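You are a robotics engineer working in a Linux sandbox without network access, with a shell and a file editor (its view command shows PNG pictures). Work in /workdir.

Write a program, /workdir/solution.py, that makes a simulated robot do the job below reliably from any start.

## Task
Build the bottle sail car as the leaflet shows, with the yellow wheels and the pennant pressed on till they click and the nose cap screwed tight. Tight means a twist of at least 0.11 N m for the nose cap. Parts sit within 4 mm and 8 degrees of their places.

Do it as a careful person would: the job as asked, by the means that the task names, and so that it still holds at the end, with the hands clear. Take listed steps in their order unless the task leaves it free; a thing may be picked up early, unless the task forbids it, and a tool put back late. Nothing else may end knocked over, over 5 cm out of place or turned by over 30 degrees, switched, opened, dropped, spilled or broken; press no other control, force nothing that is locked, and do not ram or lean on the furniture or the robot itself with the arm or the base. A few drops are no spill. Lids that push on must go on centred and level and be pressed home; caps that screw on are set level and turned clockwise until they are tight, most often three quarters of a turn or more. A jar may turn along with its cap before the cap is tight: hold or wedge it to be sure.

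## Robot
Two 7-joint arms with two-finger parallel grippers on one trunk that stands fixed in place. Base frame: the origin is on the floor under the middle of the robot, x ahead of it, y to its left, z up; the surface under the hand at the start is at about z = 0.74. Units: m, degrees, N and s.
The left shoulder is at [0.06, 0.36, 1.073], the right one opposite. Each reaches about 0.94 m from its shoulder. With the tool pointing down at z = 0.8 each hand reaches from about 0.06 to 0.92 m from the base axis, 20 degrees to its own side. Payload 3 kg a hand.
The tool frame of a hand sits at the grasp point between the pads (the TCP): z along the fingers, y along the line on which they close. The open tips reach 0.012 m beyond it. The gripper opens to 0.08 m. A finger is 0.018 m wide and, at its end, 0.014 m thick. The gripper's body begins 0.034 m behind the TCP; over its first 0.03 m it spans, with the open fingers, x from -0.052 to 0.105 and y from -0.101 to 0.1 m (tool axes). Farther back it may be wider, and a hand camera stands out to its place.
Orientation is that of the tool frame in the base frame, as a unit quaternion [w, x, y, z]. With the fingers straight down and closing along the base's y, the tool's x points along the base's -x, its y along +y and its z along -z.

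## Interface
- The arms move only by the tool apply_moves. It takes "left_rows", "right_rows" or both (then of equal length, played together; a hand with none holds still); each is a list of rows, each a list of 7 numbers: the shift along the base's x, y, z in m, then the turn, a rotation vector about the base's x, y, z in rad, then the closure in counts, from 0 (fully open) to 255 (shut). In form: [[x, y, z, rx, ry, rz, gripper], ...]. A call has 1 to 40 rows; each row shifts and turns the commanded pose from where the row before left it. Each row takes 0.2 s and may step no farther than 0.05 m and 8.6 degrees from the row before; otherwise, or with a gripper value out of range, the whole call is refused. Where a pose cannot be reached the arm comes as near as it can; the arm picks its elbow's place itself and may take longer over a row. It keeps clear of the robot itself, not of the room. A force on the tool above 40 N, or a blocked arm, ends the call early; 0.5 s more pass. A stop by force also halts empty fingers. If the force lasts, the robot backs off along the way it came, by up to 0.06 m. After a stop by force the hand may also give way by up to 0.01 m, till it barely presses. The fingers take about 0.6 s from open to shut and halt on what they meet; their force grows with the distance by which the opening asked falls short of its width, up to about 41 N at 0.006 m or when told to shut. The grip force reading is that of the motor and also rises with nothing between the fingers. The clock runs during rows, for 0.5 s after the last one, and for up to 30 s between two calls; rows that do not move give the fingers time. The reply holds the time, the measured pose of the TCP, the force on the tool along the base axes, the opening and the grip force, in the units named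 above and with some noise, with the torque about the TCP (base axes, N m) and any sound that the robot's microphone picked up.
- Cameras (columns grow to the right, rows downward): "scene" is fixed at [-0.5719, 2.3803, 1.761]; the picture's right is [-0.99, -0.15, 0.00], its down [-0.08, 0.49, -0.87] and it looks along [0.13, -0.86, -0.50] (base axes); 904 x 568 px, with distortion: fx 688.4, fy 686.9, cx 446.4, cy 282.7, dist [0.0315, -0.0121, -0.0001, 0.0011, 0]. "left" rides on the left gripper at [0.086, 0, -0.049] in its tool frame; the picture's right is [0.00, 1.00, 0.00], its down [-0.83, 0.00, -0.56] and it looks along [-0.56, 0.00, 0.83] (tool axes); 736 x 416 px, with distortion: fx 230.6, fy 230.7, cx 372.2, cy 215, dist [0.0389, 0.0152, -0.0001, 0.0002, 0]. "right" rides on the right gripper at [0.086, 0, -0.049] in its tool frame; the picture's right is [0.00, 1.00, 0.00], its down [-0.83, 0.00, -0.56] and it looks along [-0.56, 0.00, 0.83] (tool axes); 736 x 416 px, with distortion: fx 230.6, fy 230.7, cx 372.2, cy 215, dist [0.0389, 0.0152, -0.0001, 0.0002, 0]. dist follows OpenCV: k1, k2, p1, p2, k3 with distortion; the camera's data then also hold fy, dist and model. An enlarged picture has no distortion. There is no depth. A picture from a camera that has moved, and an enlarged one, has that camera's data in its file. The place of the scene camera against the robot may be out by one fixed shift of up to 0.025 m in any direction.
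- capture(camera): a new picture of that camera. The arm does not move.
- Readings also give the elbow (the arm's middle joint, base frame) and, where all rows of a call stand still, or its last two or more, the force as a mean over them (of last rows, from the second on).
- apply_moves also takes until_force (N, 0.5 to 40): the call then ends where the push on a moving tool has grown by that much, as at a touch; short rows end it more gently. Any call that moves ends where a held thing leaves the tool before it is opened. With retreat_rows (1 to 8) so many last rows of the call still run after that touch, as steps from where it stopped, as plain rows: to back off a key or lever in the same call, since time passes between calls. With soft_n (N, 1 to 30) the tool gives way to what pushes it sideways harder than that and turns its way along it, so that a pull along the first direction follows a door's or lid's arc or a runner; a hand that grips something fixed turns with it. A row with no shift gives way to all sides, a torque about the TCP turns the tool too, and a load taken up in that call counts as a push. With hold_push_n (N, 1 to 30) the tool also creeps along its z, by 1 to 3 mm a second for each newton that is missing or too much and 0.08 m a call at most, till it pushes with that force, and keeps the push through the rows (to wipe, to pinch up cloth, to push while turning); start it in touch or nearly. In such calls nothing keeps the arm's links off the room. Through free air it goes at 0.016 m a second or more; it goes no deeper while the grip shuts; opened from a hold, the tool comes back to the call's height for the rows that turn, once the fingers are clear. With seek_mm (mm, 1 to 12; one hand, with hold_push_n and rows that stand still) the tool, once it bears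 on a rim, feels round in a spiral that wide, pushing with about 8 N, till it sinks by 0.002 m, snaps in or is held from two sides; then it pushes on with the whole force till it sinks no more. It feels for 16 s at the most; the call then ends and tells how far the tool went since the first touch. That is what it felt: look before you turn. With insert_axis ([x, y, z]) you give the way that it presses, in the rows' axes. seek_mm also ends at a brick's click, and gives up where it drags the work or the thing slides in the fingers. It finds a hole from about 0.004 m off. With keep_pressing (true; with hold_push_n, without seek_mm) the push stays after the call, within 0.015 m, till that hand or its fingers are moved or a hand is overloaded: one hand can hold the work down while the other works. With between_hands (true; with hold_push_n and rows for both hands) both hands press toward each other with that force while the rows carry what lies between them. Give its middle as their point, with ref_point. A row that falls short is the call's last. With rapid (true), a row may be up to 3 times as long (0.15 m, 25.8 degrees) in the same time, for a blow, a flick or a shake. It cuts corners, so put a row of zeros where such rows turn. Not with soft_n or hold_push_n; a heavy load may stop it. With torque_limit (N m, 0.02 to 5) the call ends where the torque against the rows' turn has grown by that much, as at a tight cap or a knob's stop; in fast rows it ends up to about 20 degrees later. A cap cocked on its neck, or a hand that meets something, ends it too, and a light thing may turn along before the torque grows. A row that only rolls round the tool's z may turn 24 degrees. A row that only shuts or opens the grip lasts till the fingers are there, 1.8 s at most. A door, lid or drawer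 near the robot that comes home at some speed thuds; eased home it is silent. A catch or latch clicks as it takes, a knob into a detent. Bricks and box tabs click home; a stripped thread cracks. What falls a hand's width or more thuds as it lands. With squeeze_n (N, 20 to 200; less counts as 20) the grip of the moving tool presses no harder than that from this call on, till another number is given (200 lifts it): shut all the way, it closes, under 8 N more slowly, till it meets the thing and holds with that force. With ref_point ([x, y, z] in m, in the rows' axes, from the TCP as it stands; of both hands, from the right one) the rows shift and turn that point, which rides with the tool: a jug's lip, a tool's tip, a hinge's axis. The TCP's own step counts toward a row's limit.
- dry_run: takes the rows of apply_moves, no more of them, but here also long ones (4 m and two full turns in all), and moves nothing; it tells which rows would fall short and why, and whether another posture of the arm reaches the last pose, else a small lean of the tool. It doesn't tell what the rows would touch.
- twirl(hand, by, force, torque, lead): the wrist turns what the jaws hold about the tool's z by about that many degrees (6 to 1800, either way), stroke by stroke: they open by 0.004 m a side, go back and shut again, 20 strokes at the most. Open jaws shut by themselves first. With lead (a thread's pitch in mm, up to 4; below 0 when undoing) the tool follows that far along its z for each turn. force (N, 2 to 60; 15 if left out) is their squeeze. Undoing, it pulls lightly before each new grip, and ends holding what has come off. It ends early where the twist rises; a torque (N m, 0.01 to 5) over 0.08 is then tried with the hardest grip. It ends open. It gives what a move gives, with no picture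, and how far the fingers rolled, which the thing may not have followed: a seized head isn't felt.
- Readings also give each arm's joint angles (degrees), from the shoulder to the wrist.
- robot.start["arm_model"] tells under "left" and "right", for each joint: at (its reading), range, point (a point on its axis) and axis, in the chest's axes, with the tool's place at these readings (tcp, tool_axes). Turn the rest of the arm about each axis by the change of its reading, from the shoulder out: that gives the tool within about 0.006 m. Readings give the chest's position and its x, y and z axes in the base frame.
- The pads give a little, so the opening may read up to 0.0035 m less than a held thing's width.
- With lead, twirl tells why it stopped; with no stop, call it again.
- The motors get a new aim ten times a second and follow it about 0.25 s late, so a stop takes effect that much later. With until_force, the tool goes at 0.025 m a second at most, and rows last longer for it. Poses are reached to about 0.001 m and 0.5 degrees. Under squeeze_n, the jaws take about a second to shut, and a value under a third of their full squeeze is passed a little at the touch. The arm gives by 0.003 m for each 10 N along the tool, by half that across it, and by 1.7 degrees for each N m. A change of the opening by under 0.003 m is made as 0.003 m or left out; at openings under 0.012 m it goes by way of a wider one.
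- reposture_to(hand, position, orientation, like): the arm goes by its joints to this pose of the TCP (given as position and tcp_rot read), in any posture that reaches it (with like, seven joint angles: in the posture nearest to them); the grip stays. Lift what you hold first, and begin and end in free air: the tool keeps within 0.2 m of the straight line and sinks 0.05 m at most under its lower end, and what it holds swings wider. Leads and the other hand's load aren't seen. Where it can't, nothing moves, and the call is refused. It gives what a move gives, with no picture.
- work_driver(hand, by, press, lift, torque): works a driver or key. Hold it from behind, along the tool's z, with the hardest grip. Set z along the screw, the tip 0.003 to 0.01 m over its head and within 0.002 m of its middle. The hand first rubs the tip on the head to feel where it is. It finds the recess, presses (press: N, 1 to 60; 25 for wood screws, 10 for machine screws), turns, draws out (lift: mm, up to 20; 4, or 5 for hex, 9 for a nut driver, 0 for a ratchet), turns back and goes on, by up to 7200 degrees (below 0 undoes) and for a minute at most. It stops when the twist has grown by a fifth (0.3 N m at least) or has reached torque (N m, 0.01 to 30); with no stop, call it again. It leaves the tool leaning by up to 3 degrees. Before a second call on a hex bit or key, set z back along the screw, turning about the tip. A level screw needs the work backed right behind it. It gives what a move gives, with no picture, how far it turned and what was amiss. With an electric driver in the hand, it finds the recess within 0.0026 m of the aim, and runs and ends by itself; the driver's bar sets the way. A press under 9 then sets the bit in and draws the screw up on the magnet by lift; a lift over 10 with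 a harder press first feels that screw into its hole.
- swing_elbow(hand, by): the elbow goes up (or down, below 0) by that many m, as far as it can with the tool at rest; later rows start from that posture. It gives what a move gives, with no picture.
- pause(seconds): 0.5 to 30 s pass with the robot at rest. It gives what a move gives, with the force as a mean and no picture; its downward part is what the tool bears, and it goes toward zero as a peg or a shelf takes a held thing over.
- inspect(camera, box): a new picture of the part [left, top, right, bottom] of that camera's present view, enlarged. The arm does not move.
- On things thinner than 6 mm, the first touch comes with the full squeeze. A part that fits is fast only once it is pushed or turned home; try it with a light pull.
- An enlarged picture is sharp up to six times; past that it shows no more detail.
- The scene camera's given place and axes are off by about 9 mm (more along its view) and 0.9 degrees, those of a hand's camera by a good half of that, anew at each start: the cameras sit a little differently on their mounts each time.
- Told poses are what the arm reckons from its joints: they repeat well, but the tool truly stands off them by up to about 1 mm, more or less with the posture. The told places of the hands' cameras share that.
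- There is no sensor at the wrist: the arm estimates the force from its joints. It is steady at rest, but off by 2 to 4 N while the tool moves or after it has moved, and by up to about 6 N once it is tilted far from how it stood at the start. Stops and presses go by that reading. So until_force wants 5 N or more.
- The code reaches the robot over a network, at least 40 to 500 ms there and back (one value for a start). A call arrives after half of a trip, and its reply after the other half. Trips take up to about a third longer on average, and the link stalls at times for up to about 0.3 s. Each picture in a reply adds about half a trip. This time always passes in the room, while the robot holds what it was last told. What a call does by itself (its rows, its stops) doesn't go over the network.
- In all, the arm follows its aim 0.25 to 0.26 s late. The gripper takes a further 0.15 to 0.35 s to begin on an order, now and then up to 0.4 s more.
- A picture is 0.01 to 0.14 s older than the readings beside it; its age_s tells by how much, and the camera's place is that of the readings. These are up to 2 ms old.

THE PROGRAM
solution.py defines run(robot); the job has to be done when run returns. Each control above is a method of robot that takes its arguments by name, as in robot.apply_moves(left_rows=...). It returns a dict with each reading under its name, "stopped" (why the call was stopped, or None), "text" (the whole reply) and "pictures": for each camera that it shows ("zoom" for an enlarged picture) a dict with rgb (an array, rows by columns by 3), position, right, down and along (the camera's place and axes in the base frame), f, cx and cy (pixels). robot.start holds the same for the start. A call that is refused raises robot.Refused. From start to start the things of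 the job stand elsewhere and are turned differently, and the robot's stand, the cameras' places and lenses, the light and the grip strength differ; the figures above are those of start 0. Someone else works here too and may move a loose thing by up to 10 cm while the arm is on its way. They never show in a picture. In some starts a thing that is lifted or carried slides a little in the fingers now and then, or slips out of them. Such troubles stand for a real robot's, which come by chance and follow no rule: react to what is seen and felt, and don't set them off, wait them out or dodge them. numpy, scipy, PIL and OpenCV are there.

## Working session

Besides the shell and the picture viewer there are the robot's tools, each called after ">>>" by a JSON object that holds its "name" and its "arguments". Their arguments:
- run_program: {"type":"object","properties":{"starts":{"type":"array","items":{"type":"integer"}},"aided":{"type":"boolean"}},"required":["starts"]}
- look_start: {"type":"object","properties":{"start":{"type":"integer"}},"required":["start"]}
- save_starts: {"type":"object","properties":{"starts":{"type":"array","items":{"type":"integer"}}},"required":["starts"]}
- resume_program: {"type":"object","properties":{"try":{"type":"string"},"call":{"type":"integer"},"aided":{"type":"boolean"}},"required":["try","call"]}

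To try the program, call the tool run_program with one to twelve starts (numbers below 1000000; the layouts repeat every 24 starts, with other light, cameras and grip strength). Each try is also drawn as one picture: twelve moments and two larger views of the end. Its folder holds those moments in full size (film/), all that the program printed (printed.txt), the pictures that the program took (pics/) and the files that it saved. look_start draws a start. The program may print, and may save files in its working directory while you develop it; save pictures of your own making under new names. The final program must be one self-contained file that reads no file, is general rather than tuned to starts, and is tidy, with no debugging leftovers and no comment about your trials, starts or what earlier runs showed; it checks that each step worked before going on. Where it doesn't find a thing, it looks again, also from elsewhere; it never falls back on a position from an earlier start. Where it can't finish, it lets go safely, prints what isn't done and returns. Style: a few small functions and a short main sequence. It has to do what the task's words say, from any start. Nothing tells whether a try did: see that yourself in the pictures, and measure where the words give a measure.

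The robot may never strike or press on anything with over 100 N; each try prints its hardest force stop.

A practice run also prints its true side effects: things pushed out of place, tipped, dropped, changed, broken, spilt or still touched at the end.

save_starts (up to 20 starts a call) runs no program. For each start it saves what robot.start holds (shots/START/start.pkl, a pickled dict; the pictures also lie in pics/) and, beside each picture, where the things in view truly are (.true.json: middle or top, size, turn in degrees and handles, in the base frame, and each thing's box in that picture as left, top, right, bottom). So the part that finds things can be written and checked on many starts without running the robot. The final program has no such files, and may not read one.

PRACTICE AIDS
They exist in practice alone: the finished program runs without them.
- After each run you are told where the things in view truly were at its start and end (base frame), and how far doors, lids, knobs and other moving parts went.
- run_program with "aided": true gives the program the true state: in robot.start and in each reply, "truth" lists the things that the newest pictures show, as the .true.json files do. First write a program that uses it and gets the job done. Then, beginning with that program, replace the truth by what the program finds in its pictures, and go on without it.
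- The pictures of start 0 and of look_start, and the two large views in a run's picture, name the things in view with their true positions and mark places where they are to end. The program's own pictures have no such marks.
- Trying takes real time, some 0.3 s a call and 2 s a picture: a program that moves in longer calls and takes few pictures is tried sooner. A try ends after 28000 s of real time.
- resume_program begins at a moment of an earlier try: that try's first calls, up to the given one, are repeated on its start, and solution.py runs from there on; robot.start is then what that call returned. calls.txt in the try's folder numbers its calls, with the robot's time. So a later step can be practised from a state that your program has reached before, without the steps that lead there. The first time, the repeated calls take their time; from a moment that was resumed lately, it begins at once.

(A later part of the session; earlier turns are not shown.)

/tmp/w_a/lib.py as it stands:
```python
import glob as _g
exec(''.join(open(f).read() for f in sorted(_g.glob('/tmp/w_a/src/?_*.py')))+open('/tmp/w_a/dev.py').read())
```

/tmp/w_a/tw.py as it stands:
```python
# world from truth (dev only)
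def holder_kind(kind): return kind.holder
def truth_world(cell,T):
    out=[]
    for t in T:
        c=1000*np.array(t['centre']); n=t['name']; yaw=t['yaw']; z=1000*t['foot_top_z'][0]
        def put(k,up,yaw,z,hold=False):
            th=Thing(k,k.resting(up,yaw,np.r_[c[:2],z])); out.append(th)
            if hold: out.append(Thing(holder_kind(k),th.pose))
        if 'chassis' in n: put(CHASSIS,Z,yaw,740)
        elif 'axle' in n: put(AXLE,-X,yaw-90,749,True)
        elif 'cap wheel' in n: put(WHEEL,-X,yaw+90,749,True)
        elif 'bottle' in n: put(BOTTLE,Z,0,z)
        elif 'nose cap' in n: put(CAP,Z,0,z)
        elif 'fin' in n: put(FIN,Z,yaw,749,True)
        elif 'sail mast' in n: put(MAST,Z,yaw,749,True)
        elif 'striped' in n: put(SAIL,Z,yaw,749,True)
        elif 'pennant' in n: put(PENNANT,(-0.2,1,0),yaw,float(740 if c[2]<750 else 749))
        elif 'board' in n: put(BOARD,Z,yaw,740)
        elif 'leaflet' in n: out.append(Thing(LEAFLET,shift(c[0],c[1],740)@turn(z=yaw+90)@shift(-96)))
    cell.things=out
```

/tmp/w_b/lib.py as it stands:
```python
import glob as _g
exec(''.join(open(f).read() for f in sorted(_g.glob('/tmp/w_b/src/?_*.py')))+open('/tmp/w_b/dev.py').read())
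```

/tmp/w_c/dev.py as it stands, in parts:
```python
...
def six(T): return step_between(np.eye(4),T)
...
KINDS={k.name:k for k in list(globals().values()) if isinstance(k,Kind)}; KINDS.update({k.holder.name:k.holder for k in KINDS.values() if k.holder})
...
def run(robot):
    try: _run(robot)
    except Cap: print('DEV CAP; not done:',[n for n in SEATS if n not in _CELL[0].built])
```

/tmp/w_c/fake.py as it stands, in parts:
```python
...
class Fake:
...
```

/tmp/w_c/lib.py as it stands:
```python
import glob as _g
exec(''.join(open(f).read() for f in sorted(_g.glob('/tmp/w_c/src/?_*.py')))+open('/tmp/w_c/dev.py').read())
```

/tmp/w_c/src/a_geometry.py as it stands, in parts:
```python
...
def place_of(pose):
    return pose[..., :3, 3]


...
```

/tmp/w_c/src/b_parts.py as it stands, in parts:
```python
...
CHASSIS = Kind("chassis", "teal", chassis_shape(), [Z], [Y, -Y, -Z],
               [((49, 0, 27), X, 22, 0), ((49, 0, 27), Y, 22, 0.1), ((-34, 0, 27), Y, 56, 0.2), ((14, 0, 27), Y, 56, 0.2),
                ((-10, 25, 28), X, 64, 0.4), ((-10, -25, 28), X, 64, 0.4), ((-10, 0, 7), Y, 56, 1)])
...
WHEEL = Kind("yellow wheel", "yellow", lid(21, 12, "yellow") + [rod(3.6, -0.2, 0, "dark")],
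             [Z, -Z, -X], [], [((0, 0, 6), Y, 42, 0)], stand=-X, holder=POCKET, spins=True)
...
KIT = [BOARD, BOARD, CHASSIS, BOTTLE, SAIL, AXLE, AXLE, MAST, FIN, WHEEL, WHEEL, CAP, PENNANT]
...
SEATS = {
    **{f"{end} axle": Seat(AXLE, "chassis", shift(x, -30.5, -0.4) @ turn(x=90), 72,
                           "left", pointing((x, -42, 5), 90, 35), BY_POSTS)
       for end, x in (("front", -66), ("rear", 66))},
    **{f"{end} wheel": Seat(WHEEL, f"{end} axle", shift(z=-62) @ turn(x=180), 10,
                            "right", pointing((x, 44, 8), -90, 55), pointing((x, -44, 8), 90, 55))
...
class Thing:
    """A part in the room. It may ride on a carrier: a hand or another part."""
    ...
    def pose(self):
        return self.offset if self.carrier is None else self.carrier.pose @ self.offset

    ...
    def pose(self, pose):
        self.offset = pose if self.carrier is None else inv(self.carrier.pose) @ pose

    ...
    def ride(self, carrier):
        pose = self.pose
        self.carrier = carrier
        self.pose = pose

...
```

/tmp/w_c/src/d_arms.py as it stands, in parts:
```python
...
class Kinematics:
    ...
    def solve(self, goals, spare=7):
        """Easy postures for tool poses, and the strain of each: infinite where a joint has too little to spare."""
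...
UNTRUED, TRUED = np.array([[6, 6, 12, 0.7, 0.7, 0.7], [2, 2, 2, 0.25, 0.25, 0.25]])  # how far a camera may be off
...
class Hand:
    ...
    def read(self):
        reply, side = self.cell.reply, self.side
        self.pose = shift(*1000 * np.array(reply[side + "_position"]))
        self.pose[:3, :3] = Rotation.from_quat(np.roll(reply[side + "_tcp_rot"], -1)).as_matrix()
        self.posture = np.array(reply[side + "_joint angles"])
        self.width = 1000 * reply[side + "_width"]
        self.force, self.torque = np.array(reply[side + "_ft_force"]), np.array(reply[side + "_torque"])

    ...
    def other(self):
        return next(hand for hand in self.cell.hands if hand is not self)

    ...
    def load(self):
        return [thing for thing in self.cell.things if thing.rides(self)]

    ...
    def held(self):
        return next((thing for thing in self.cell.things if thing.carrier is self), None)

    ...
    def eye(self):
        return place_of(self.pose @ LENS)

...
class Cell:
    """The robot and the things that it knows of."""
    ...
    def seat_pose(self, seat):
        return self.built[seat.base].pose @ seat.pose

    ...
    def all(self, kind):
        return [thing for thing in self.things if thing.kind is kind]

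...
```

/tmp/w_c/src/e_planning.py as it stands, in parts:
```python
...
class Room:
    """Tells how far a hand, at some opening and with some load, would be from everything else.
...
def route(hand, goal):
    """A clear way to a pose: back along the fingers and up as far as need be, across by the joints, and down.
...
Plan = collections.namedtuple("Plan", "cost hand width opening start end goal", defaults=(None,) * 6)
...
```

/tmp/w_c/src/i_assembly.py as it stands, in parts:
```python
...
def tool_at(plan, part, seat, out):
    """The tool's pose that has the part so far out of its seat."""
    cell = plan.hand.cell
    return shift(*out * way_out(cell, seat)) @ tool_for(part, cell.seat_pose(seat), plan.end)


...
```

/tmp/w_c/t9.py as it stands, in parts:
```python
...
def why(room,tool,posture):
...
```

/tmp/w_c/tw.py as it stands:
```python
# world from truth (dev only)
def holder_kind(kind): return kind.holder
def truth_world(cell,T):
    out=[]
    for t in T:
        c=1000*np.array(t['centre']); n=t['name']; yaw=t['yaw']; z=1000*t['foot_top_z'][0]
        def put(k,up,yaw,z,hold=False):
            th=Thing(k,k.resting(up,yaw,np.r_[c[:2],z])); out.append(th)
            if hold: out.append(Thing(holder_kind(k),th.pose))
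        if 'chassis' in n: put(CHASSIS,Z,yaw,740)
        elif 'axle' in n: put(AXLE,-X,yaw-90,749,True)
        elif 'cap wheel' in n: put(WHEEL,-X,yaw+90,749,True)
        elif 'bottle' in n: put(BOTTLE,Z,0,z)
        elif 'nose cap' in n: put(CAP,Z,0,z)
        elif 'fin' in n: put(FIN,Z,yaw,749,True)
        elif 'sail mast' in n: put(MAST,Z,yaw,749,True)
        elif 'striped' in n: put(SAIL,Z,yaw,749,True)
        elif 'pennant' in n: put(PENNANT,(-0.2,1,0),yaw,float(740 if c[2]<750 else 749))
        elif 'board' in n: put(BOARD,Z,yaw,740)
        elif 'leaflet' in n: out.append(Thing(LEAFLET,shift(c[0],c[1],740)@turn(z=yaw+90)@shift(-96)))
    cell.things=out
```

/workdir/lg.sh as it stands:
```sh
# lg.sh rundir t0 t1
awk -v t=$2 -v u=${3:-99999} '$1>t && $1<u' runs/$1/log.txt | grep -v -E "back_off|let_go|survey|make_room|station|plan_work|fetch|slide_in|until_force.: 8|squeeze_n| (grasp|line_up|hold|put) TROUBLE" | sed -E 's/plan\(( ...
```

```bash
cd /workdir && ls runs | tail -8; cat trec.py; cat replay.py; d=$(ls runs | grep 031 | grep 158); ./lg.sh $d 1170 1330 | head -50
```

```text
028_start128
029_start125
030_start154
030_start155
030_start156
031_start157
031_start158
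031_start159
# trec.py run [n...] : replays recognise calls, prints old and new
import sys,re
from replay import *
run=sys.argv[1]; old={int(m[1]):m[2] for m in re.finditer(r'recognise#(\d+) (.*)',open(f'runs/{run}/log.txt').read())}
class H:
    def __init__(s,v,play): s.v=v; s.play=play
    def sees(s,p): return s.v is not None
    def view(s,*a): return s.v
ims=[]
for n in (list(map(int,sys.argv[2:])) or sorted(old)):
    d=pickle.load(open(f'runs/{run}/rec{n:03d}.pkl','rb'))
    V=[View(picture(run,v),inv(v['told'])@v['camera'],v['gains'],[(Solid(c),p) for c,p in v['blockers']]) for v in d['views']]
    cell=Cell.__new__(Cell); cell.things=[Thing(kind_of(k),p) for k,p in d['things']]; cell.built={}; cell.parts=[]; cell.table,cell.table_half=d['table']
    own=d.get('own',1); cell.hands=[H(V[own] if len(V)>own else None,d['play'])]
    t=time.time(); r=recognise(cell,[Thing(KINDS[k],np.eye(4)) for k in d['cand']],d['place'],V[:own],cell.hands[0])
    print(n,'old',re.sub(r'array|\s+',' ',old[n].split('->')[1])[:95],'\n    new',r and (r.kind.name,r.middle.round().tolist(),r.pose[2,:3].round(2).tolist(),r.pose[:3,2].round(1).tolist(),'vague'*bool(r.vague)),'%.1fs'%(time.time()-t),flush=True)
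    if r: print('    STAT',run[-3:],n,r.kind.name,r.middle.round().tolist(),*['%.2f/%.2f'%(m.hits(r.kind.colour).mean(),m.hits().mean()) for m in (Match(v,r,1,[b for t in cell.things+[r]+holder_of(cell,r) for b in t.bodies()]) for v in V) if len(m.offsets)],'vague'*bool(r.vague))
    ims+=[draw(v,[r] if r else [],cell.things) for v in (V+V)[:2]]
if len(sys.argv)>2: out(ims)
# replay.py: from replay import *; things,doubts,views,args=load_fit(run,n)
exec(open('/workdir/lib.py').read()); exec(open('/workdir/tw.py').read())
import json,glob,meas
@functools.lru_cache(None)
def index(run): return [(f,json.load(open(f))) for f in sorted(glob.glob(f'/workdir/runs/{run}/pics/*zoom.json'))]
def picture(run,v):
    c=[f for f,d in index(run) if abs(d['f']-v['f'])<.2 and abs(d['cx']-v['centre'][0])<.2 and np.abs(1000*np.array(d['position'])-place_of(v['told'])).max()<.11]
    return meas.load(c[-1].replace('.json','.png'))
def kind_of(n): return KINDS[n] if n in KINDS else holder_kind(KINDS[n.replace(' holder','')])
def load_fit(run,n):
    d=pickle.load(open(f'/workdir/runs/{run}/fit{n:03d}.pkl','rb'))
    T=[Thing(kind_of(k),p) for k,p,c in d['things']]
    for t,(k,p,c) in zip(T,d['things']):
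        if c is not None: t.ride(T[c])
    V=[]
    for v in d['views']:
        w=View(picture(run,v),inv(v['told'])@v['camera'],v['gains'],[(Solid(c),p) for c,p in v['blockers']]); V.append(w)
    loose=[w for w,v in zip(V,d['views']) if v['loose']]
    return T,{T[i]:x for i,x in d['doubts']},V,(d['reach'] if np.ndim(d['reach']) else (2,5,12),loose,np.array(d['play']) if d['play'] is not None and len(d['play'])==6 else TRUED)
def out(ims,cols=2,f='/tmp/m.png'):
    ims=list(ims)+[ims[0]*0]*(-len(ims)%cols)
    cv2.imwrite(f,np.vstack([np.hstack(ims[i:i+cols]) for i in range(0,len(ims),cols)])[...,::-1])
1173.5 SAVED sail t=1173.50
1184.0 grasp plan(right w13 [ 782. -129. 830.] z[ 0. 0.2 -1. ]) sail
1192.8 fit#116 sail 0.71/92 d=[ 6.6 -0.5 -1.5 -0.1 0.4 -0.3]
1192.8 study sail
1204.6 recognise#117 pink [ 786. -153. 780.] -> None 1.4s
1204.6 study TROUBLE the sail can't be made out
1204.6 TROUBLE the sail can't be made out
1204.6 recover 
1204.6 SAVED sail t=1204.60
1211.0 swing from [ 23.7 -39.7 -26.7 153.3 -16.5 54.6 -10. ] [ 439.8 -379.9 1079.9]
1212.1 SWING {'hand': 'right', 'by': 0.014665390066931877} [ 12.7 -37.1 -16.5 153.6 -7.7 53.2 -16.9] sag 5 [ 439.9 -379.9 1080.3] t: 1212.1 | left_position: [0.4404, 0.37
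1213.7 fit#118 sail 0.43/23 d=[-2.5 -4.1 2.4 -6.1 -4.2 20.7]
1213.7 fit#119 sail 0.06/173 d=[ 0.3 1.8 -0.5 2.4 -0.7 -0.6]
1213.7 recognise#120 pink [ 757. -170. 780.] -> ('sail', [780.0, -156.0, 795.0], [-0.03, -0.01, 1.0], -98, '') 3.2s
1213.7 grasp plan(right w13 [ 785. -127. 829.] z[ 0. 0.2 -1. ]) sail
1235.6 fit#121 sail 0.69/94 d=[ 5. -1.6 -0.5 -0.1 -0. 0.4]
1235.6 study sail
1247.5 recognise#122 pink [ 786. -153. 781.] -> None 1.7s
1247.5 study TROUBLE the sail can't be made out
1247.5 TROUBLE the sail can't be made out
1247.5 recover 
1247.5 SAVED sail t=1247.50
1254.1 swing from [ 23.7 -39.7 -26.6 153.2 -16.4 54.7 -10. ] [ 439.6 -379.2 1079.9]
1255.2 SWING {'hand': 'right', 'by': 0.014649007300124821} [ 12.6 -37. -16.3 153.5 -7.6 53.2 -17.1] sag 5 [ 439.8 -379.5 1080. ] t: 1255.2 | left_position: [0.4404, 0.379
1256.8 fit#123 sail 0.43/23 d=[-2.5 -3.9 2.4 -6.2 -4.2 20.7]
1256.8 fit#124 sail 0.07/157 d=[ 1.7 0.2 -0.2 0.6 0.2 1.7]
1256.8 recognise#125 pink [ 757. -171. 780.] -> ('sail', [781.0, -156.0, 795.0], [-0.03, -0.01, 1.0], -98, '') 3.8s
1256.8 grasp plan(right w13 [ 785. -128. 830.] z[ 0. 0.2 -1. ]) sail
1280.4 fit#126 sail 0.68/95 d=[ 4.9 -1.5 -0.9 -0.1 -0.1 0.4]
1280.4 study sail
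1292.3 recognise#127 pink [ 786. -153. 781.] -> None 1.2s
1292.3 study TROUBLE the sail can't be made out
1292.3 TROUBLE the sail can't be made out
1292.3 recover 
1292.3 SAVED sail t=1292.30
1298.5 swing from [ 23.5 -39.8 -26.4 153.5 -16.6 54.4 -10.2] [ 439.4 -379.4 1080. ]
1299.6 SWING {'hand': 'right', 'by': 0.014414633154986405} [ 12. -37.2 -15.7 153.8 -7.4 52.9 -17.4] sag 5 [ 439.3 -379.1 1080.2] t: 1299.6 | left_position: [0.4401, 0.380
1301.2 fit#128 sail 0.43/23 d=[-2.5 -3.9 2.6 -6. -4.1 20.7]
1301.2 fit#129 sail 0.07/157 d=[ 2.9 0.6 -0.6 0.5 0.2 2.2]
1301.2 recognise#130 pink [ 757. -170. 780.] -> ('sail', [780.0, -156.0, 795.0], [-0.03, -0.01, 1.0], -98, '') 2.7s
1301.2 grasp plan(right w13 [ 784. -128. 830.] z[ 0. 0.2 -1. ]) sail
1320.2 fit#131 sail 0.66/92 d=[ 5.6 -1.4 -0.9 -0. -0. 0.4]
1320.2 study sail
```

```bash
cd /workdir && d=$(ls runs | grep 031 | grep 159); ./lg.sh $d 740 1100 | grep -v "^ *[0-9.]* l \|^ *[0-9.]* r " | head -70
```

```text
 748.4 fit#68 yellow wheel 0.85/136 d=[-0.8 -0.8 -0. 0.1 -0.7 0.8]
 757.5 fit#69 yellow wheel 0.82/320 d=[ 1.6 -1.1 -0.1 -0. 1.3 -0.3]
 757.5 put plan(left w42 [850. 390. 769.] z[ 0.2 0. -1. ]) yellow wheel
 770.7 fit#70 yellow wheel 0.83/328 d=[ 0.8 0.1 0.3 0.1 0.3 -0.2]
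 778.3 fit#71 yellow wheel 0.98/172 d=[ 2.1 2.5 0.1 -0.7 -0.5 0.4]
 778.3 grasp plan(right w42 [624. -1. 761.] z[-0.3 0.5 -0.8]) yellow wheel
 793.8 fit#72 yellow wheel 0.99/458 d=[ 1.1 1.4 0.1 -0. -0. -0.1]
 803.2 fit#73 yellow wheel 0.99/184 d=[-0.5 0.9 1.1 0.3 0.2 0. ]
 808.8 hold left axle pose[ 66. -44. 8.] h90 [pose[ 3. -163. 48.] h0]
 808.8 grasp plan(left w42 [594. 138. 762.] z[ 0. -0.6 -0.8]) axle
 817.4 fit#74 axle 1.00/95 d=[ 0.5 -2.5 -0.1 1.1 0.1 -0.1] chassis 0.98/473 d=[ 0.3 -2.6 -0.4 0.7 0. 0.1]
 827.5 fit#75 axle 0.97/75 d=[ 0.5 0.1 0.3 0.8 0.2 -0.2] chassis 0.83/105 d=[ 0.6 -0.5 -0.5 1. 0.2 -0.3]
 827.5 line_up plan(right w42 [624. -1. 761.] z[-0.3 0.5 -0.8]) yellow wheel 
 827.5 TROUBLE the right hand did not arrive: there is no clear way
 827.5 recover 
 827.5 lower left
 834.8 set_aside right
 834.8 fit#76 yellow wheel 0.88/197 d=[ 0.2 0.5 0.7 0.5 0.3 -0.1]
 834.8 plan_rest yellow wheel [] 
 834.8 -> plan(right w42 [594. 31. 782.] z[-0. 0.6 -0.8])
 834.8 put plan(right w42 [594. 31. 782.] z[-0. 0.6 -0.8]) yellow wheel
 841.2 fit#77 yellow wheel 0.94/196 d=[ 0.3 -0.6 -0.7 -0.6 -0. 0.1]
 849.0 fit#78 yellow wheel 0.98/200 d=[ 5.1 2.5 -0.8 -0.2 -0.1 -0. ]
 849.0 SAVED rear_wheel t=849.00
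 864.0 -> [pose[661. 101. 761.] h-180 [yellow wheel]]
 864.0 grasp plan(right w42 [625. 2. 762.] z[ 0. -0. -1.]) yellow wheel
 884.3 fit#79 yellow wheel 1.00/172 d=[ 1.1 -0.9 -1. 0. 0. -0. ]
 893.4 fit#80 yellow wheel 0.91/284 d=[ 0.3 0.6 0.3 -0.9 -1. -0.1]
 893.4 put plan(right w42 [625. 2. 762.] z[ 0. -0. -1.]) yellow wheel
 911.3 fit#81 yellow wheel 0.87/309 d=[ 0.6 0.4 -1.8 -1.1 0.3 -0.3]
 918.7 fit#82 yellow wheel 0.94/172 d=[-2.6 5.9 -0.7 -0.1 0.2 0.1]
 918.7 plan_regrip yellow wheel [ ] []
 918.7 -> plan(left w42 [842. 465. 769.] z[ 0.2 0. -1. ])
 918.7 grasp plan(left w42 [842. 465. 769.] z[ 0.2 0. -1. ]) yellow wheel
 946.1 fit#83 yellow wheel 0.89/136 d=[-0.6 -0.9 0.4 0.1 -1. 0.6]
 955.2 fit#84 yellow wheel 0.82/323 d=[ 1.3 -1. 0.5 -0.5 1.2 -0.1]
 955.2 put plan(left w42 [842. 465. 769.] z[ 0.2 0. -1. ]) yellow wheel
 969.2 fit#85 yellow wheel 0.83/328 d=[ 0.7 0.1 0.3 -0.2 0.4 -0.3]
 977.1 fit#86 yellow wheel 1.00/172 d=[-1.5 -0.1 0.7 -0.9 -0.6 0.2]
 977.1 grasp plan(right w42 [621. -3. 760.] z[-0.3 0.5 -0.8]) yellow wheel
 992.9 fit#87 yellow wheel 0.99/200 d=[ 0.6 2.1 0.7 0. 0. -0.1]
1002.0 fit#88 yellow wheel 0.98/197 d=[ 0.4 0.6 2.4 0.1 0.4 -0.4]
1007.3 hold left axle pose[ 66. -44. 8.] h90 [pose[ -0. -174. 56.] h-0]
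1007.3 grasp plan(left w42 [595. 140. 762.] z[-0. -0.6 -0.8]) axle
1015.9 fit#89 axle 1.00/95 d=[ 0.1 -0.6 -0.3 -0. 0.2 -0.1] chassis 0.97/491 d=[-0.1 0.1 -0.1 -0.3 0.2 -0.1]
1025.9 fit#90 axle 0.96/74 d=[0.9 0.1 0.2 0.6 0.7 0.1] chassis 0.83/105 d=[ 0.9 -0.1 -1.1 0.7 0.7 0.2]
1025.9 line_up plan(right w42 [621. -3. 760.] z[-0.3 0.5 -0.8]) yellow wheel 
1025.9 TROUBLE the right hand did not arrive: there is no clear way
1025.9 recover 
1025.9 lower left
1033.3 set_aside right
1033.3 fit#91 yellow wheel 0.94/200 d=[-0.6 1. 0.4 0.5 -0.4 0.1]
1033.3 plan_rest yellow wheel [] 
1033.3 -> plan(right w42 [595. 34. 781.] z[ 0. 0.6 -0.8])
1033.3 put plan(right w42 [595. 34. 781.] z[ 0. 0.6 -0.8]) yellow wheel
1039.6 fit#92 yellow wheel 0.99/198 d=[ 0.3 -0.2 0.5 -0.3 0.2 -0.2]
1047.6 fit#93 yellow wheel 0.95/200 d=[ 2. -0.9 -1.2 -0.1 0. 0.1]
1047.6 SAVED rear_wheel t=1047.60
1062.9 -> [pose[662. 104. 761.] h-180 [yellow wheel]]
1062.9 grasp plan(right w42 [623. -1. 762.] z[-0. -0. -1.]) yellow wheel
1085.7 fit#94 yellow wheel 0.95/173 d=[ 0.1 -1.7 -1.1 -0.3 -0. -0.2]
1094.6 fit#95 yellow wheel 0.92/125 d=[ 0.9 1.5 -1.1 -1.6 -1. -0.4]
1094.6 put plan(right w42 [623. -1. 762.] z[-0. -0. -1.]) yellow wheel
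```

```bash
cd /workdir && r=runs/031_start158; python mont.py /tmp/m.png 1 0 $r/fit116.jpg $r/fit117.jpg $r/fit120.jpg; cat mont.py; ./lg.sh 031_start159 560 760 | grep -v "^ *[0-9.]* l \|^ *[0-9.]* r " | head -50; ./lg.sh 031_start159 1090 1400 | grep -v "^ *[0-9.]* l \|^ *[0-9.]* r \|fit#" | head -40
```

```text
import sys,glob
from PIL import Image
# mont.py out cols rot files...
out,cols,rot=sys.argv[1],int(sys.argv[2]),int(sys.argv[3]); fs=sys.argv[4:]
ims=[Image.open(f).convert('RGB').rotate(rot) for f in fs]
w=max(i.width for i in ims);h=max(i.height for i in ims)
W=Image.new('RGB',(w*cols,h*((len(ims)+cols-1)//cols)))
for i,m in enumerate(ims): W.paste(m,(w*(i%cols),h*(i//cols)))
W.save(out)
 563.9 fit#54 axle 0.84/58 d=[ 1.3 -0.1 -0.1 0. -0. 0.1]
 573.4 fit#55 axle 0.77/70 d=[ 0.3 -0.5 1.4 -0.5 1.1 -0. ]
 573.4 line_up plan(left w42 [688. 370. 770.] z[ 0.5 0.1 -0.9]) axle 
 591.1 fit#56 axle 0.93/113 d=[ 1.3 -1.2 -0.2 -1. -0.1 0.2] chassis 1.00/118 d=[ 0.4 -3.3 -0.1 -0.2 0. 0.1]
 595.8 fit#57 axle 0.93/115 d=[-0.4 0.1 -0.2 -0.1 -0.5 -0.1] chassis 0.98/120 d=[-0. -0.2 0. 0. 0.1 -0. ]
 602.1 fit#58 axle 0.97/119 d=[ 0.5 -0.2 0.5 0.1 -0.3 0. ] chassis 0.99/123 d=[-0.1 0.2 0.2 0.2 0. -0. ]
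 602.1 stands 65.03347322803126 0.32686023739653003
 610.3 fit#59 axle 0.94/197 d=[-0.2 0.1 -0.3 0.4 -0.1 -0.1] chassis 0.99/165 d=[-0.1 -0.1 0.1 -0.1 -0. 0.1]
 610.3 stands -0.6224734535267131 0.3159094090248891
 617.6 grasp plan(left w42 [679. 445. 770.] z[ 0.5 0.1 -0.9]) axle
 633.0 fit#60 axle 0.83/58 d=[ 1.3 -0.2 -0. 0. 0. 0.1]
 642.9 fit#61 axle 0.77/65 d=[ 1.2 -0.5 -0.3 -0.6 2.4 0.4]
 642.9 line_up plan(left w42 [679. 445. 770.] z[ 0.5 0.1 -0.9]) axle 
 661.3 fit#62 axle 0.91/106 d=[ 0.8 -0.8 -0.8 -0.7 0.9 0. ] chassis 0.99/127 d=[ 0.3 0.4 -0.7 -0.2 -0.4 0.1]
 666.7 fit#63 axle 0.94/110 d=[ 0.2 0.2 -0.2 -0.2 0.3 0.1] chassis 0.98/124 d=[ 0.2 -0.1 0. -0. -0. -0.1]
 673.0 fit#64 axle 0.95/113 d=[ 0.5 -0.5 0.7 0. -0.1 -0.1] chassis 0.97/120 d=[-0.2 0.1 0.1 -0. 0. -0. ]
 673.0 stands 64.16377640653619 0.24653435494975962
 680.8 fit#65 axle 0.94/222 d=[-0.2 0.5 -0.5 0.2 0.3 0.1] chassis 0.99/187 d=[-0.2 -0.1 -0.3 0.2 0.2 -0.1]
 680.8 stands 0.3743278484203533 0.46953926058196094
 695.0 put plan(right w64 [735. 29. 780.] z[ 0. 0.8 -0.6]) chassis
 700.1 fit#66 chassis 0.99/141 d=[-0.3 2.6 0.9 -0. 0. -0.1]
 708.2 fit#67 chassis 0.89/175 d=[ 0.1 -0. -0.3 -1.4 0. -0.2]
 708.2 SAVED rear_wheel t=708.20
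 716.7 -> [pose[660. 99. 761.] h-180 []]
 716.7 plan_regrip yellow wheel [ ] []
 716.7 -> plan(left w42 [850. 390. 769.] z[ 0.2 0. -1. ])
 716.7 grasp plan(left w42 [850. 390. 769.] z[ 0.2 0. -1. ]) yellow wheel
 748.4 fit#68 yellow wheel 0.85/136 d=[-0.8 -0.8 -0. 0.1 -0.7 0.8]
 757.5 fit#69 yellow wheel 0.82/320 d=[ 1.6 -1.1 -0.1 -0. 1.3 -0.3]
 757.5 put plan(left w42 [850. 390. 769.] z[ 0.2 0. -1. ]) yellow wheel
1094.6 put plan(right w42 [623. -1. 762.] z[-0. -0. -1.]) yellow wheel
1105.0 swing from [ -15.9 42.3 31.7 97.5 -27.2 49.5 -152.7] [ 713.9 -225. 850.6]
1106.7 SWING {'hand': 'right', 'by': 0.016108534193153674} [ -4.2 38.6 17.9 98.2 -14.7 46.8 -159.9] sag 5 [ 713.8 -224.7 850.7] t: 1106.7 | left_position: [0.44, 0.3805, 
1116.9 plan_regrip yellow wheel [ ] []
1116.9 -> plan(right w42 [ 709. -224. 770.] z[ 0. 0. -1.])
1116.9 grasp plan(right w42 [ 709. -224. 770.] z[ 0. 0. -1.]) yellow wheel
1149.4 put plan(right w42 [ 709. -224. 770.] z[ 0. 0. -1.]) yellow wheel
1167.4 grasp plan(right w42 [625. -4. 767.] z[-0.4 0.7 -0.6]) yellow wheel
1195.2 hold left axle pose[ 66. -44. 8.] h90 [pose[ 0. -173. 56.] h0]
1195.2 grasp plan(left w42 [596. 143. 762.] z[-0. -0.6 -0.8]) axle
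1213.8 line_up plan(right w42 [625. -4. 767.] z[-0.4 0.7 -0.6]) yellow wheel 
1234.3 press_on plan(right w42 [625. -4. 767.] z[-0.4 0.7 -0.6]) yellow wheel rear wheel
1235.9 push 3 out 8.1 off 1.3 F -0.5 [ 0.9 0.5 -0.1] [ 1.3 0.2 -0.7]
1237.5 push 6 out 4.7 off 0.4 F -0.7 [ 1.1 0.7 -1.6] [ 0.1 0.2 -1.4]
1239.1 push 9 out 2.3 off 0.8 F 0.6 [ 1.6 -0.6 -1. ] [ 0. 0.7 -1. ]
1240.7 push 12 out 0.7 off 0.6 F 2.5 [ 2.1 -2.5 -1.5] [ 0.1 2.1 -1.3]
1242.3 push 15 out 0.7 off 0.6 F 6.3 [ 1.3 -6.3 -2.2] [ 1. 5.3 -0.7]
1244.0 push 18 out 0.8 off 1.2 F 8.1 [-0.2 -8.1 -2.4] [ 1.2 6.4 -0.9]
1245.6 push 21 out 0.8 off 0.6 F 10.2 [ 0.8 -10.2 -1.1] [ 0.7 9.3 -0.3]
1247.2 push 22.5 out 0.5 off 0.6 F 11.1 [ 0.5 -11.1 -1.5] [ 0.7 10.1 0. ]
1248.8 push 24.0 out 0.5 off 0.9 F 12.2 [ 0.2 -12.2 -0.9] [ 1. 12.5 -0.7]
1250.5 push 25.5 out 0.4 off 1.1 F 13.1 [ 1.2 -13.1 -1.3] [ 0. 13.1 0.1]
1252.0 push 27.0 out 0.2 off 1.0 F 14.3 [ 1. -14.3 -1. ] [-0.4 14.4 0.3]
1253.7 push 28.5 out 0.2 off 1.1 F 15.4 [ 0.6 -15.4 -1.1] [-0.2 15.3 0.3]
1255.3 push 30.0 out -0.9 off 0.9 F 15.5 [ 0.4 -15.5 -0.9] [-0.3 15.8 0. ]
1256.9 eased right [596.7 65.3 766.6] w41.0 F [ 3.1 -0.2 -0.9]
1272.3 SAVED front_wheel t=1272.30
1279.2 -> [pose[662. 111. 761.] h-180 []]
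1279.2 plan_regrip yellow wheel [ ] []
1279.2 -> plan(right w42 [ 767. -444. 768.] z[-0. -0. -1.])
1279.2 grasp plan(right w42 [ 767. -444. 768.] z[-0. -0. -1.]) yellow wheel
1315.3 put plan(right w42 [ 767. -444. 768.] z[-0. -0. -1.]) yellow wheel
1340.8 grasp plan(right w42 [597. -4. 760.] z[-0.7 0.4 -0.6]) yellow wheel
1370.4 hold left axle pose[-66. -44. 8.] h90 [pose[ 18. -4. -13.] h0]
1370.4 grasp plan(left w42 [728. 154. 764.] z[ 0. -0.8 -0.6]) axle
1388.2 line_up plan(right w42 [597. -4. 760.] z[-0.7 0.4 -0.6]) yellow wheel 
```

View /tmp/m.png

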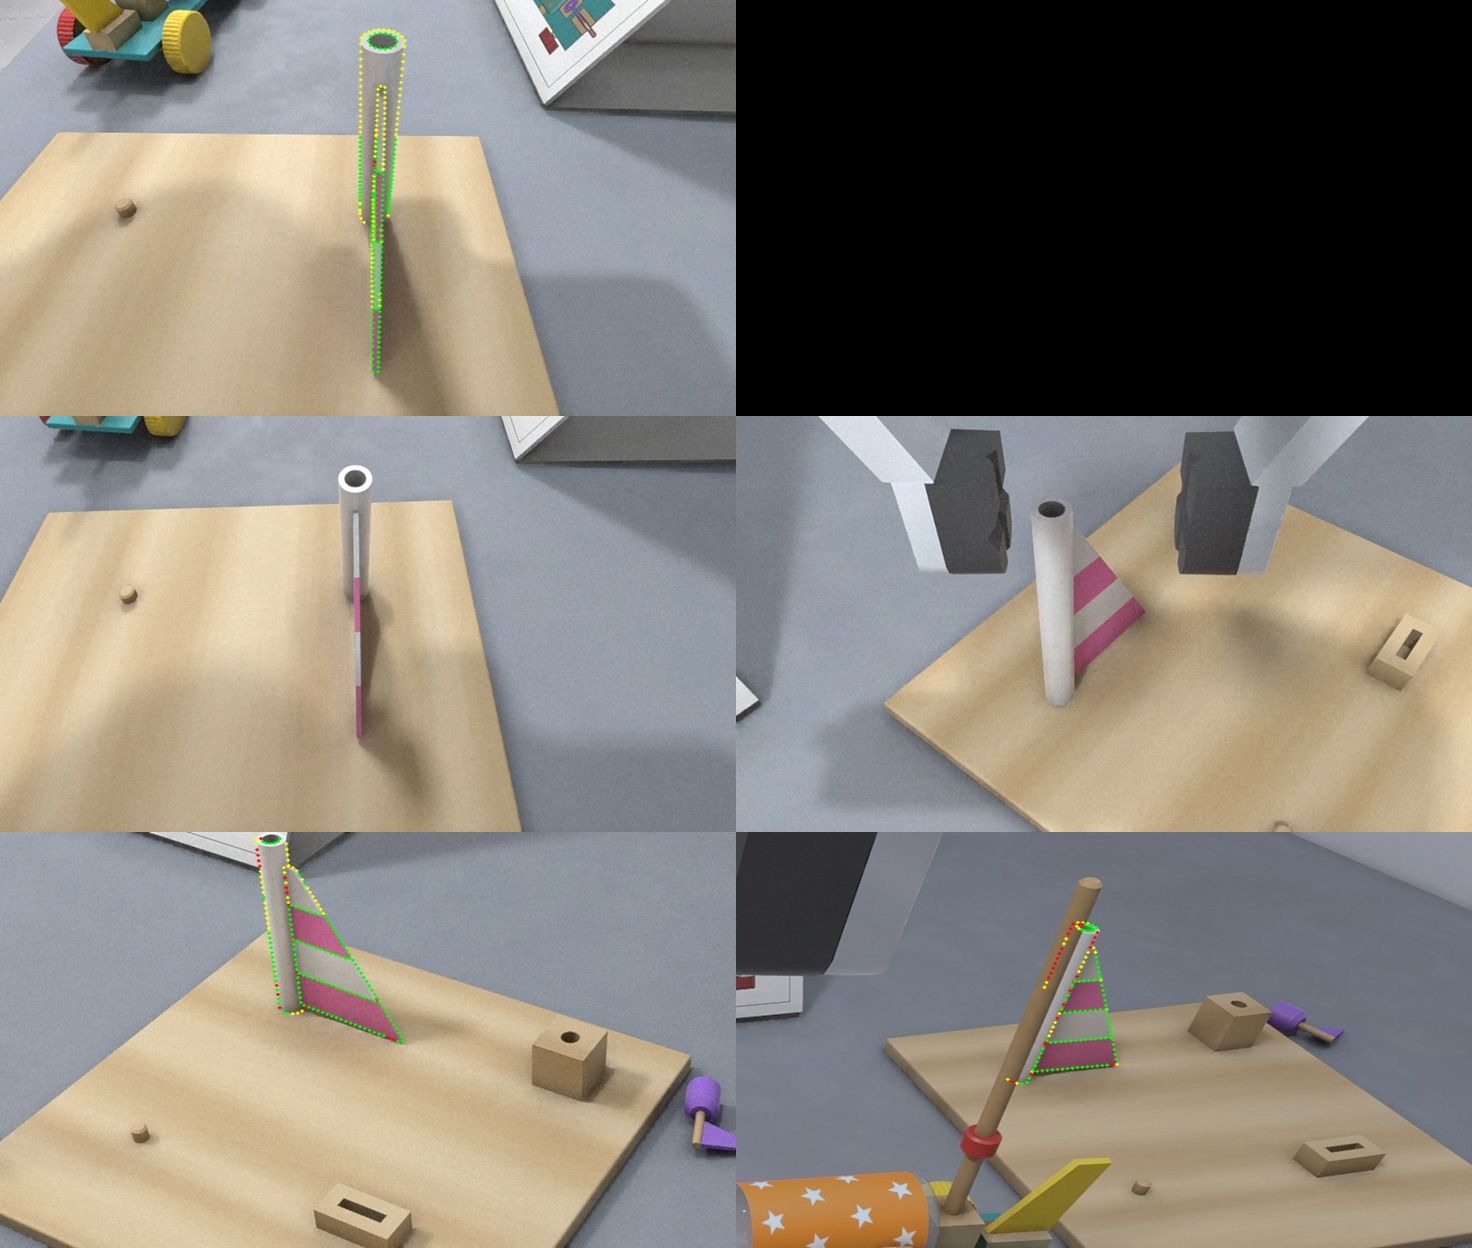

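```bash
cd /workdir && cat t9.py | head -120; ls; ls runs/031_start159 | grep -v "^fit\|^rec"
```

```text
# [DROP=p] [SEED=k] [FROM=name] t9.py N... : whole job on the kinematic fake, with collision check and mock drops
import sys,time,traceback
exec(open('fake.py').read()); exec(open('tw.py').read())
VERB=os.environ.get('V'); DROP=float(os.environ.get('DROP',0)); FROM=os.environ.get('FROM')
def log(*a):
    if VERB and not str(a[0]).startswith(('push','screw','    ','stroke')): print('%6.1f'%(_CELL[0].reply['t'] if _CELL[0] else 0),*a,flush=True)
    elif a[0] in('nudge','plan_meeting','plan_rest','DROP','lower'): print('    -',*a[:3],flush=True)
_c0=Cell.__init__
def ci(s,robot): _c0(s,robot); robot.cell=s
Cell.__init__=ci
Hand.view=lambda s,*a,**k: None
fit=lambda d,*a,**k:(1,[np.ones(20)]*len(d))
os.makedirs('/tmp/fs',exist_ok=True)
def resume(cell):
    if FROM:
        b=open(FROM if '/' in FROM else f'/tmp/fs/{cell.robot.n}_{FROM}.pkl','rb').read(); restore(cell,base64.b64encode(b)); cell.ready=True
        cell.robot.r=cell.reply=pickle.loads(b)['reply']
        for h in cell.hands: h.read()
def get_bearings(cell):
    truth_world(cell,truths.load(cell.robot.n)); cell.lost=[]; cell.parts=[t for t in cell.things if t.kind in KIT]; cell.built={'chassis':cell.all(CHASSIS)[0]}
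    for h in cell.hands: h.play=TRUED
    xs=np.vstack([t.corners for t in cell.things]); cell.table_half=725; cell.table=shift(min(xs[:,0].min()-5,470),np.clip(0,xs[:,1].max()-700,xs[:,1].min()+700))
def survey(cell,kit=None):
    for h in cell.hands: park(h)
    for t in list(cell.lost):
        t.pose=settled(cell,t,swung(t.pose,max(t.kind.stops+t.kind.falls,key=lambda u:unit(u)@t.pose[2,:3]),Z)); cell.note(t)
def study(cell,thing): thing.vague=False
_g=grasp
def grasp(plan,thing):
    plan.hand.expect=plan.width-1
    return _g(plan,thing)
_pn=plan_nudge
def plan_nudge(cell,thing):
    p=_pn(cell,thing)
    if p.hand: p.hand.expect=0; cell.robot.nudge=thing,p
    return p
_take=take
def take(plan,thing):
    had=thing.carrier is plan.hand; r=_take(plan,thing); cell=plan.hand.cell; rng=cell.robot.rng
    if r and not had and rng.random()<DROP and cell.robot.drops[thing]<2 and (thing is not cell.car or len(cell.built)==1):
        cell.robot.drops[thing]+=1; c=thing.middle; cell.lose(thing); ups=thing.kind.stops+thing.kind.falls
        if thing.kind is PENNANT: ups=ups[:2]
        others=np.vstack([t.skin for t in cell.things])
        for k in range(500):
            pose=turn(z=rng.uniform(0,360))@swung(np.eye(4),ups[rng.integers(len(ups))],Z)@shift(*-thing.kind.middle)
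            thing.pose=settled(cell,thing,shift(*c[:2]+rng.normal(0,25+k/3,2))@pose)
            if footing(cell,thing.skin,others)>2.5: break
        log('DROP',thing.kind.name,(thing.middle.round().tolist(),thing.pose[2,:3].round(1).tolist())); plan.hand.expect=0
        raise Trouble('slipped')
    return r
_am=Fake.apply_moves
def why(room,tool,posture):
    h=room.hand; cell=h.cell; corners,balls=moved(tool,room.corners),arm_balls(h.arm,posture,tool); arm=balls[:6]
    d=np.linalg.norm(balls[:,None]-room.balls,axis=2)-ELBOW_ROOM[:,None]-ELBOW_ROOM
    t=dict(floor=(corners[:,2]-cell.floor(corners)).min(),armfloor=arm[:,2].min()-TABLE-62,wall=cell.inset(corners)[1].min()-10,armwall=(cell.inset(arm)[1]-WALL_ROOM).min(),armthing=room.tree.query(arm)[0].min()-62)
    t['balls%s'%(tuple(map(int,np.unravel_index(d.argmin(),d.shape))),)]=d.min()
    sol=fingers(round(h.width))+HAND_BODY
    for o in cell.things:
        if o not in h.load: p=moved(inv(tool),o.skin); g=[s.distance(p).min() for s in sol]; t[o.kind.name+'/%d'%np.argmin(g)]=min(g)
    p=moved(inv(tool)@h.other.pose,hand_skin(round(h.other.width))); g=np.array([s.distance(p) for s in sol]); i,j=np.unravel_index(g.argmin(),g.shape); t['otherhand/%d%s%s'%(i,p[j].round(),hand_skin(round(h.other.width))[j].round())]=g.min()
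    return ' '.join('%s %.0f'%kv for kv in sorted(t.items(),key=lambda kv:kv[1])[:2])+' |all %.0f'%room.at(tool,posture)
_tr=travel
def travel(hand,goal,legs=None):
    try: return _tr(hand,goal,legs)
    except Trouble as e:
        room=Room(hand,hand.width,hand.other,hand.load); q,st=hand.arm.solve(goal)
        print('   NOWAY',[f.name for f in traceback.extract_stack() if f.name not in('g','<module>','run','persist','fill','<genexpr>')][-4:-1],'from',place_of(hand.pose).round(),why(room,hand.pose,hand.posture),'to',place_of(goal).round(),why(room,goal,q[0]),'strain',st,hand.posture.round(),q[0].round(),flush=True); raise
def clash(s,h,poses):
    c=s.cell; nud=getattr(s,'nudge',None); room=Room(h,max(h.width,0),h.other,ignore=[nud[0]] if nud else []); worst=(0,'')
    for T,q in poses:
        g=room.at(T,q)
        if g<min(-1.3,worst[0]): worst=g,why(room,T,q)
        for t in h.load:
            P=T@inv(h.pose)@t.pose; pts=moved(P,t.kind.skin); g=(pts[:,2]-c.floor(pts,-2)).min()
            if g<min(-2.5,worst[0]): worst=g,t.kind.name+' floor'
            for o in c.things:
                if o in h.load or o in c.built.values() or 'holder' in o.kind.name or o.kind is BOARD or np.linalg.norm(o.middle-moved(P,t.kind.middle))>o.kind.radius+t.kind.radius: continue
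                g=min(sol.distance(moved(inv(o.pose),pts)).min() for sol in o.kind.shape)
                if g<min(-1,worst[0]): worst=g,t.kind.name+' '+o.kind.name
    if worst[1]: print('   CLASH %s %s %.1f t=%.0f in'%(h.side,worst[1],worst[0],s.r['t']),[f.name for f in traceback.extract_stack() if f.name not in('g','am','follow','go','_c','call','_a','ask','clash','<module>','run','persist','fill')][-4:],flush=True)
def am(s,**k):
    c=s.cell; s.trace=[]
    r=dict(_am(s,**k)); r['text']=''; r.pop('heard',0); r['stopped']=None
    for h in c.hands:
        if h.side+'_rows' in k:
            if not ('until_force' in k and traceback.extract_stack()[-9].name=='lower' or any(f.name in('lower','push') for f in traceback.extract_stack())): clash(s,h,s.trace[::2]+s.trace[-1:])
            T=s.trace[-1][0]
            if getattr(s,'nudge',None) and gap_between(T,s.nudge[1].end)[0]<1: t,p=s.nudge; t.pose=shift(*(place_of(p.end)-place_of(p.start))*46/55)@t.pose; s.done=True
            elif getattr(s,'done',0): s.nudge=None; s.done=False
            for t in h.load:
                if t.carrier is h and t.kind in (WHEEL,PENNANT):
                    for n,seat in SEATS.items():
                        if seat.kind is t.kind and n not in c.built and seat.base in c.built and np.linalg.norm(place_of(T@t.offset)-place_of(c.seat_pose(seat)))<1.6: r['heard']='snap'
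            if 'torque_limit' in k:
                s.turned=getattr(s,'turned',0)+5
                if s.turned>10: r['stopped']='torque'
    s.r=r
    return r
Fake.apply_moves=am
for n in map(int,sys.argv[1:]):
    r=Fake(n); r.n=n; r.rng=np.random.default_rng([n,int(os.environ.get('SEED',0))]); r.drops=collections.Counter(); t=time.time(); print('== layout',n,flush=True)
    try: run(r)
    except Exception: traceback.print_exc()
    print('   built',len(r.cell.built)-1,'sim %.0f s, calls %d, cpu %.0f s'%(r.r['t'],r.calls,time.time()-t),'swings',getattr(r,'swings',0),flush=True)
at.sh
dbg.py
dev.py
devlib.py
e10.py
e11.py
e12.py
e13.py
e14.py
e15.py
e16.py
e17.py
e18.py
e19.py
e4.py
e5.py
e6.py
e7.py
e8.py
e9.py
ed.py
fake.py
fakeall.sh
lg.sh
lib.py
log.txt
meas.py
mk.py
mke.sh
mont.py
old
pics
rec.py
replay.py
runs
shots
solution.py
src
start0
sv.py
t1.py
t2.py
t3.py
t4.py
t5.py
t6.py
t7.py
t8.py
t9.py
tpost.py
trec.py
truths.py
tw.py
calls.txt
film
film.png
log.txt
pics
postures.txt
printed.txt
solution.py
state_bottle.pkl
state_cap.pkl
state_fin.pkl
state_front_axle.pkl
state_front_wheel.pkl
state_mast.pkl
state_rear_wheel.pkl
```

```bash
cd /workdir && cat fake.py | head -60; cat lib.py | head -5; cat devlib.py | head; cat ed.py; cat fakeall.sh; cat mke.sh
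```

```text
# kinematic stand-in for the robot (dev only)
exec(open('/workdir/lib.py').read())
import truths
class Fake:
    class Refused(Exception): pass
    def __init__(s,n):
        s.start=pickle.load(open(f'/workdir/shots/{n}/start.pkl','rb')); s.r={k:v for k,v in s.start.items() if k!='arm_model'}; s.cell=None; s.calls=0
    def dry_run(s,**k): return dict(text='')
    def swing_elbow(s,hand,by):
        h=getattr(s.cell,hand); s.swings=getattr(s,'swings',0)+1; s.r=dict(s.r); s.r['t']+=2; q=h.arm.solve(h.pose)[0][0]
        if abs(q[6]-h.posture[6])>170: print('   fake: swing flips j7',q,h.posture)
        s.r[hand+'_joint angles']=list(q); return s.r
    def apply_moves(s,**k):
        s.calls+=1
        for h in s.cell.hands:
            rows=k.get(h.side+'_rows')
            if not rows: continue
            T,q=h.pose,h.posture; assert len(rows)<=40
            for r in rows:
                assert np.linalg.norm(r[:3])<=.05 and np.linalg.norm(r[3:6])<=np.radians(8.6),r
                T=stepped(T,np.array(r[:6])/np.repeat([1e-3,np.pi/180],3))
                q=list(h.arm.track(q,[T]*2))[-1]; st=[np.inf if np.minimum(q-h.arm.low,h.arm.high-q).min()<3 else 0]
                if np.isinf(st[0]) and not getattr(s,'warned',0): print('   fake: near limit',h.side,q,'t',round(s.r['t']))
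                s.warned=np.isinf(st[0]); s.trace.append((T,q))
            s.r=dict(s.r); s.r['t']+=0.2*len(rows)+0.8
            s.r[h.side+'_position']=list(place_of(T)/1000); s.r[h.side+'_tcp_rot']=list(np.roll(Rotation.from_matrix(T[:3,:3]).as_quat(),1)); s.r[h.side+'_joint angles']=list(q)
            w=80*(1-rows[-1][6]/255); s.r[h.side+'_width']=(max(w,getattr(h,'expect',0)) if rows[-1][6] in (255,218) else w)/1000
        return s.r
import glob as _g
exec(''.join(open(f).read() for f in sorted(_g.glob('/workdir/src/?_*.py')))+open('/workdir/dev.py').read())
class Dev:
    def __init__(s,robot):
        s.robot=robot; s.r=robot.start; s.g={'left':0,'right':0}
        ch=shift(*1000*np.array(s.r['chest position']))
        s.kin={h:Kinematics(s.r['arm_model'][h],ch) for h in s.g}
    def pose(s,h): return told_pose(s.r,h)
    def follow(s,h,poses,say=True,**kw):
        poses=[s.pose(h)]+list(poses)
        rows=[list(step_between(a,b)*np.repeat([1e-3,np.pi/180],3))+[s.g[h]] for a,b in zip(poses,poses[1:])]
        for i in range(0,len(rows),40): s.r=s.robot.apply_moves(**{h+'_rows':rows[i:i+40]},**kw)
def sub(f,a,b,n=1):
    import glob
    f=glob.glob(f'/workdir/src/{f}_*.py')[0] if len(f)==1 else f
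    s=open(f).read(); assert s.count(a)>=1,(f,a); open(f,'w').write(s.replace(a,b) if n==0 else s.replace(a,b,n))
def cut(f,a,b,new):
    """replace from start of a up to start of b (b None: to the end)"""
    import glob
    f=glob.glob(f'/workdir/src/{f}_*.py')[0] if len(f)==1 else f
    s=open(f).read(); i=s.index(a); j=len(s) if b is None else s.index(b,i+1); open(f,'w').write(s[:i]+new+s[j:])
#!/bin/bash
# fakeall.sh tag layouts... (env DROP, SEED) : runs on a snapshot in the background
tag=$1; shift; rm -rf /tmp/w_$tag; mkdir -p /tmp/w_$tag/out; cd /workdir; cp -r src dev.py lib.py fake.py tw.py t9.py truths.py /tmp/w_$tag/; ln -s /workdir/shots /tmp/w_$tag/shots; cd /tmp/w_$tag; sed -i "s#/workdir/#/tmp/w_$tag/#g" lib.py fake.py
export OMP_NUM_THREADS=1
printf '%s\n' "$@" | nohup xargs -P 2 -I{} sh -c 'timeout 900 python t9.py {} > out/{}.txt 2>&1' > /dev/null 2>&1 &
#!/bin/bash
# mke.sh exp.py start [state.pkl]
python - <<PY
import truths
open('/tmp/exp.py','w').write(open('tw.py').read()+'TRUTH=%r\n'%truths.load($2)+open('$1').read())
PY
python mk.py /tmp/exp.py $3
```

```bash
cd /workdir && cat > at_fit.py <<'EOF'
# exec'd: cell=cell_at(run,fitno,t) rebuilds a fake cell from a recorded fit and the postures at time t
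import sys; _a=sys.argv; sys.argv=sys.argv[:1]; exec(open('t9.py').read()); sys.argv=_a
def cell_at(run,n,t,held={},widths={}):
    r=Fake(int(run.split('start')[1])%24); r.n=0; r.rng=np.random.default_rng(0); r.drops=collections.Counter(); cell=Cell(r)
    for l in open(f'runs/{run}/postures.txt'):
        p=l.split()
        if float(p[1])<=t+.05:
            v=np.array(p[2:21],float); T=np.eye(4); T[:3]=v[7:].reshape(3,4); s=p[0]
            r.r[s+'_position']=list(place_of(T)/1000); r.r[s+'_tcp_rot']=list(np.roll(Rotation.from_matrix(T[:3,:3]).as_quat(),1)); r.r[s+'_joint angles']=list(v[:7]); r.r[s+'_width']=widths.get(s,80)/1000
    cell.reply=r.r
    for h in cell.hands: h.read(); h.play=TRUED
    d=pickle.load(open(f'runs/{run}/fit{n:03d}.pkl','rb')); T=[Thing(KINDS[k],p) for k,p,c in d['things']]
    for th,(k,p,c) in zip(T,d['things']):
        if c is not None: th.ride(T[c])
    cell.things=T; cell.parts=[x for x in T if x.kind in KIT]; cell.lost=[]; cell.built={'chassis':cell.all(CHASSIS)[0]}
    for name,seat in SEATS.items():
        for x in cell.all(seat.kind):
            if x.carrier is not None and seat.base in cell.built and x.carrier is cell.built[seat.base] and np.linalg.norm(place_of(x.pose)-place_of(cell.seat_pose(seat)))<8: cell.built[name]=x
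    for s,k in held.items():
        h=getattr(cell,s); min(cell.all(k),key=lambda x:np.linalg.norm(x.middle-place_of(h.pose))).ride(h); h.gripping=True
    cell.table,cell.table_half=pickle.load(open(f'runs/{run}/state_front_axle.pkl','rb'))['table']
    return cell
EOF
cat > /tmp/d1.py <<'EOF'
exec(open('at_fit.py').read())
cell=cell_at('031_start159',76,827.5,dict(left=CHASSIS),dict(left=41,right=41))
print(cell.built.keys())
h=cell.right
d=pickle.load(open('runs/031_start159/fit075.pkl','rb'))
cell=cell_at('031_start159',75,827.5,dict(left=CHASSIS,right=WHEEL),dict(left=41,right=41)); h=cell.right
seat=SEATS['rear wheel']; plan=Plan(0,h,end=h.pose)
goal=tool_at(plan,h.held,seat,25); room=Room(h,41,h.other,h.load); q,st=h.arm.solve(goal)
print(six(h.pose),six(goal),six(h.other.pose),h.other.pose[:3,2],goal[:3,2],st, h.held.middle, place_of(cell.seat_pose(seat)))
print(why(room,h.pose,h.posture)); print(why(room,goal,q[0])); print(route(h,goal) is not None)
EOF
OMP_NUM_THREADS=1 python /tmp/d1.py
```

```text
dict_keys(['chassis', 'front axle', 'rear axle'])
[ 594.4   31.3  782.2 -103.8 -104.3  -37.9] [ 594.2   33.5  759.9 -104.  -104.4  -37.7] [593.8 141.4 760.5  97.8 -97.6  45.5] [ 0.  -0.8 -0.6] [-0.   0.6 -0.8] [0.4] [594.4  36.2 783.5] [594.1  69.4 761.2]
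chassis/1 20 otherhand/6[124.  16. -23.][110. -16. -54.] 20 |all 17
floor -2 otherhand/6[126.  16. -42.][110. -16. -43.] 16 |all -2
True
```

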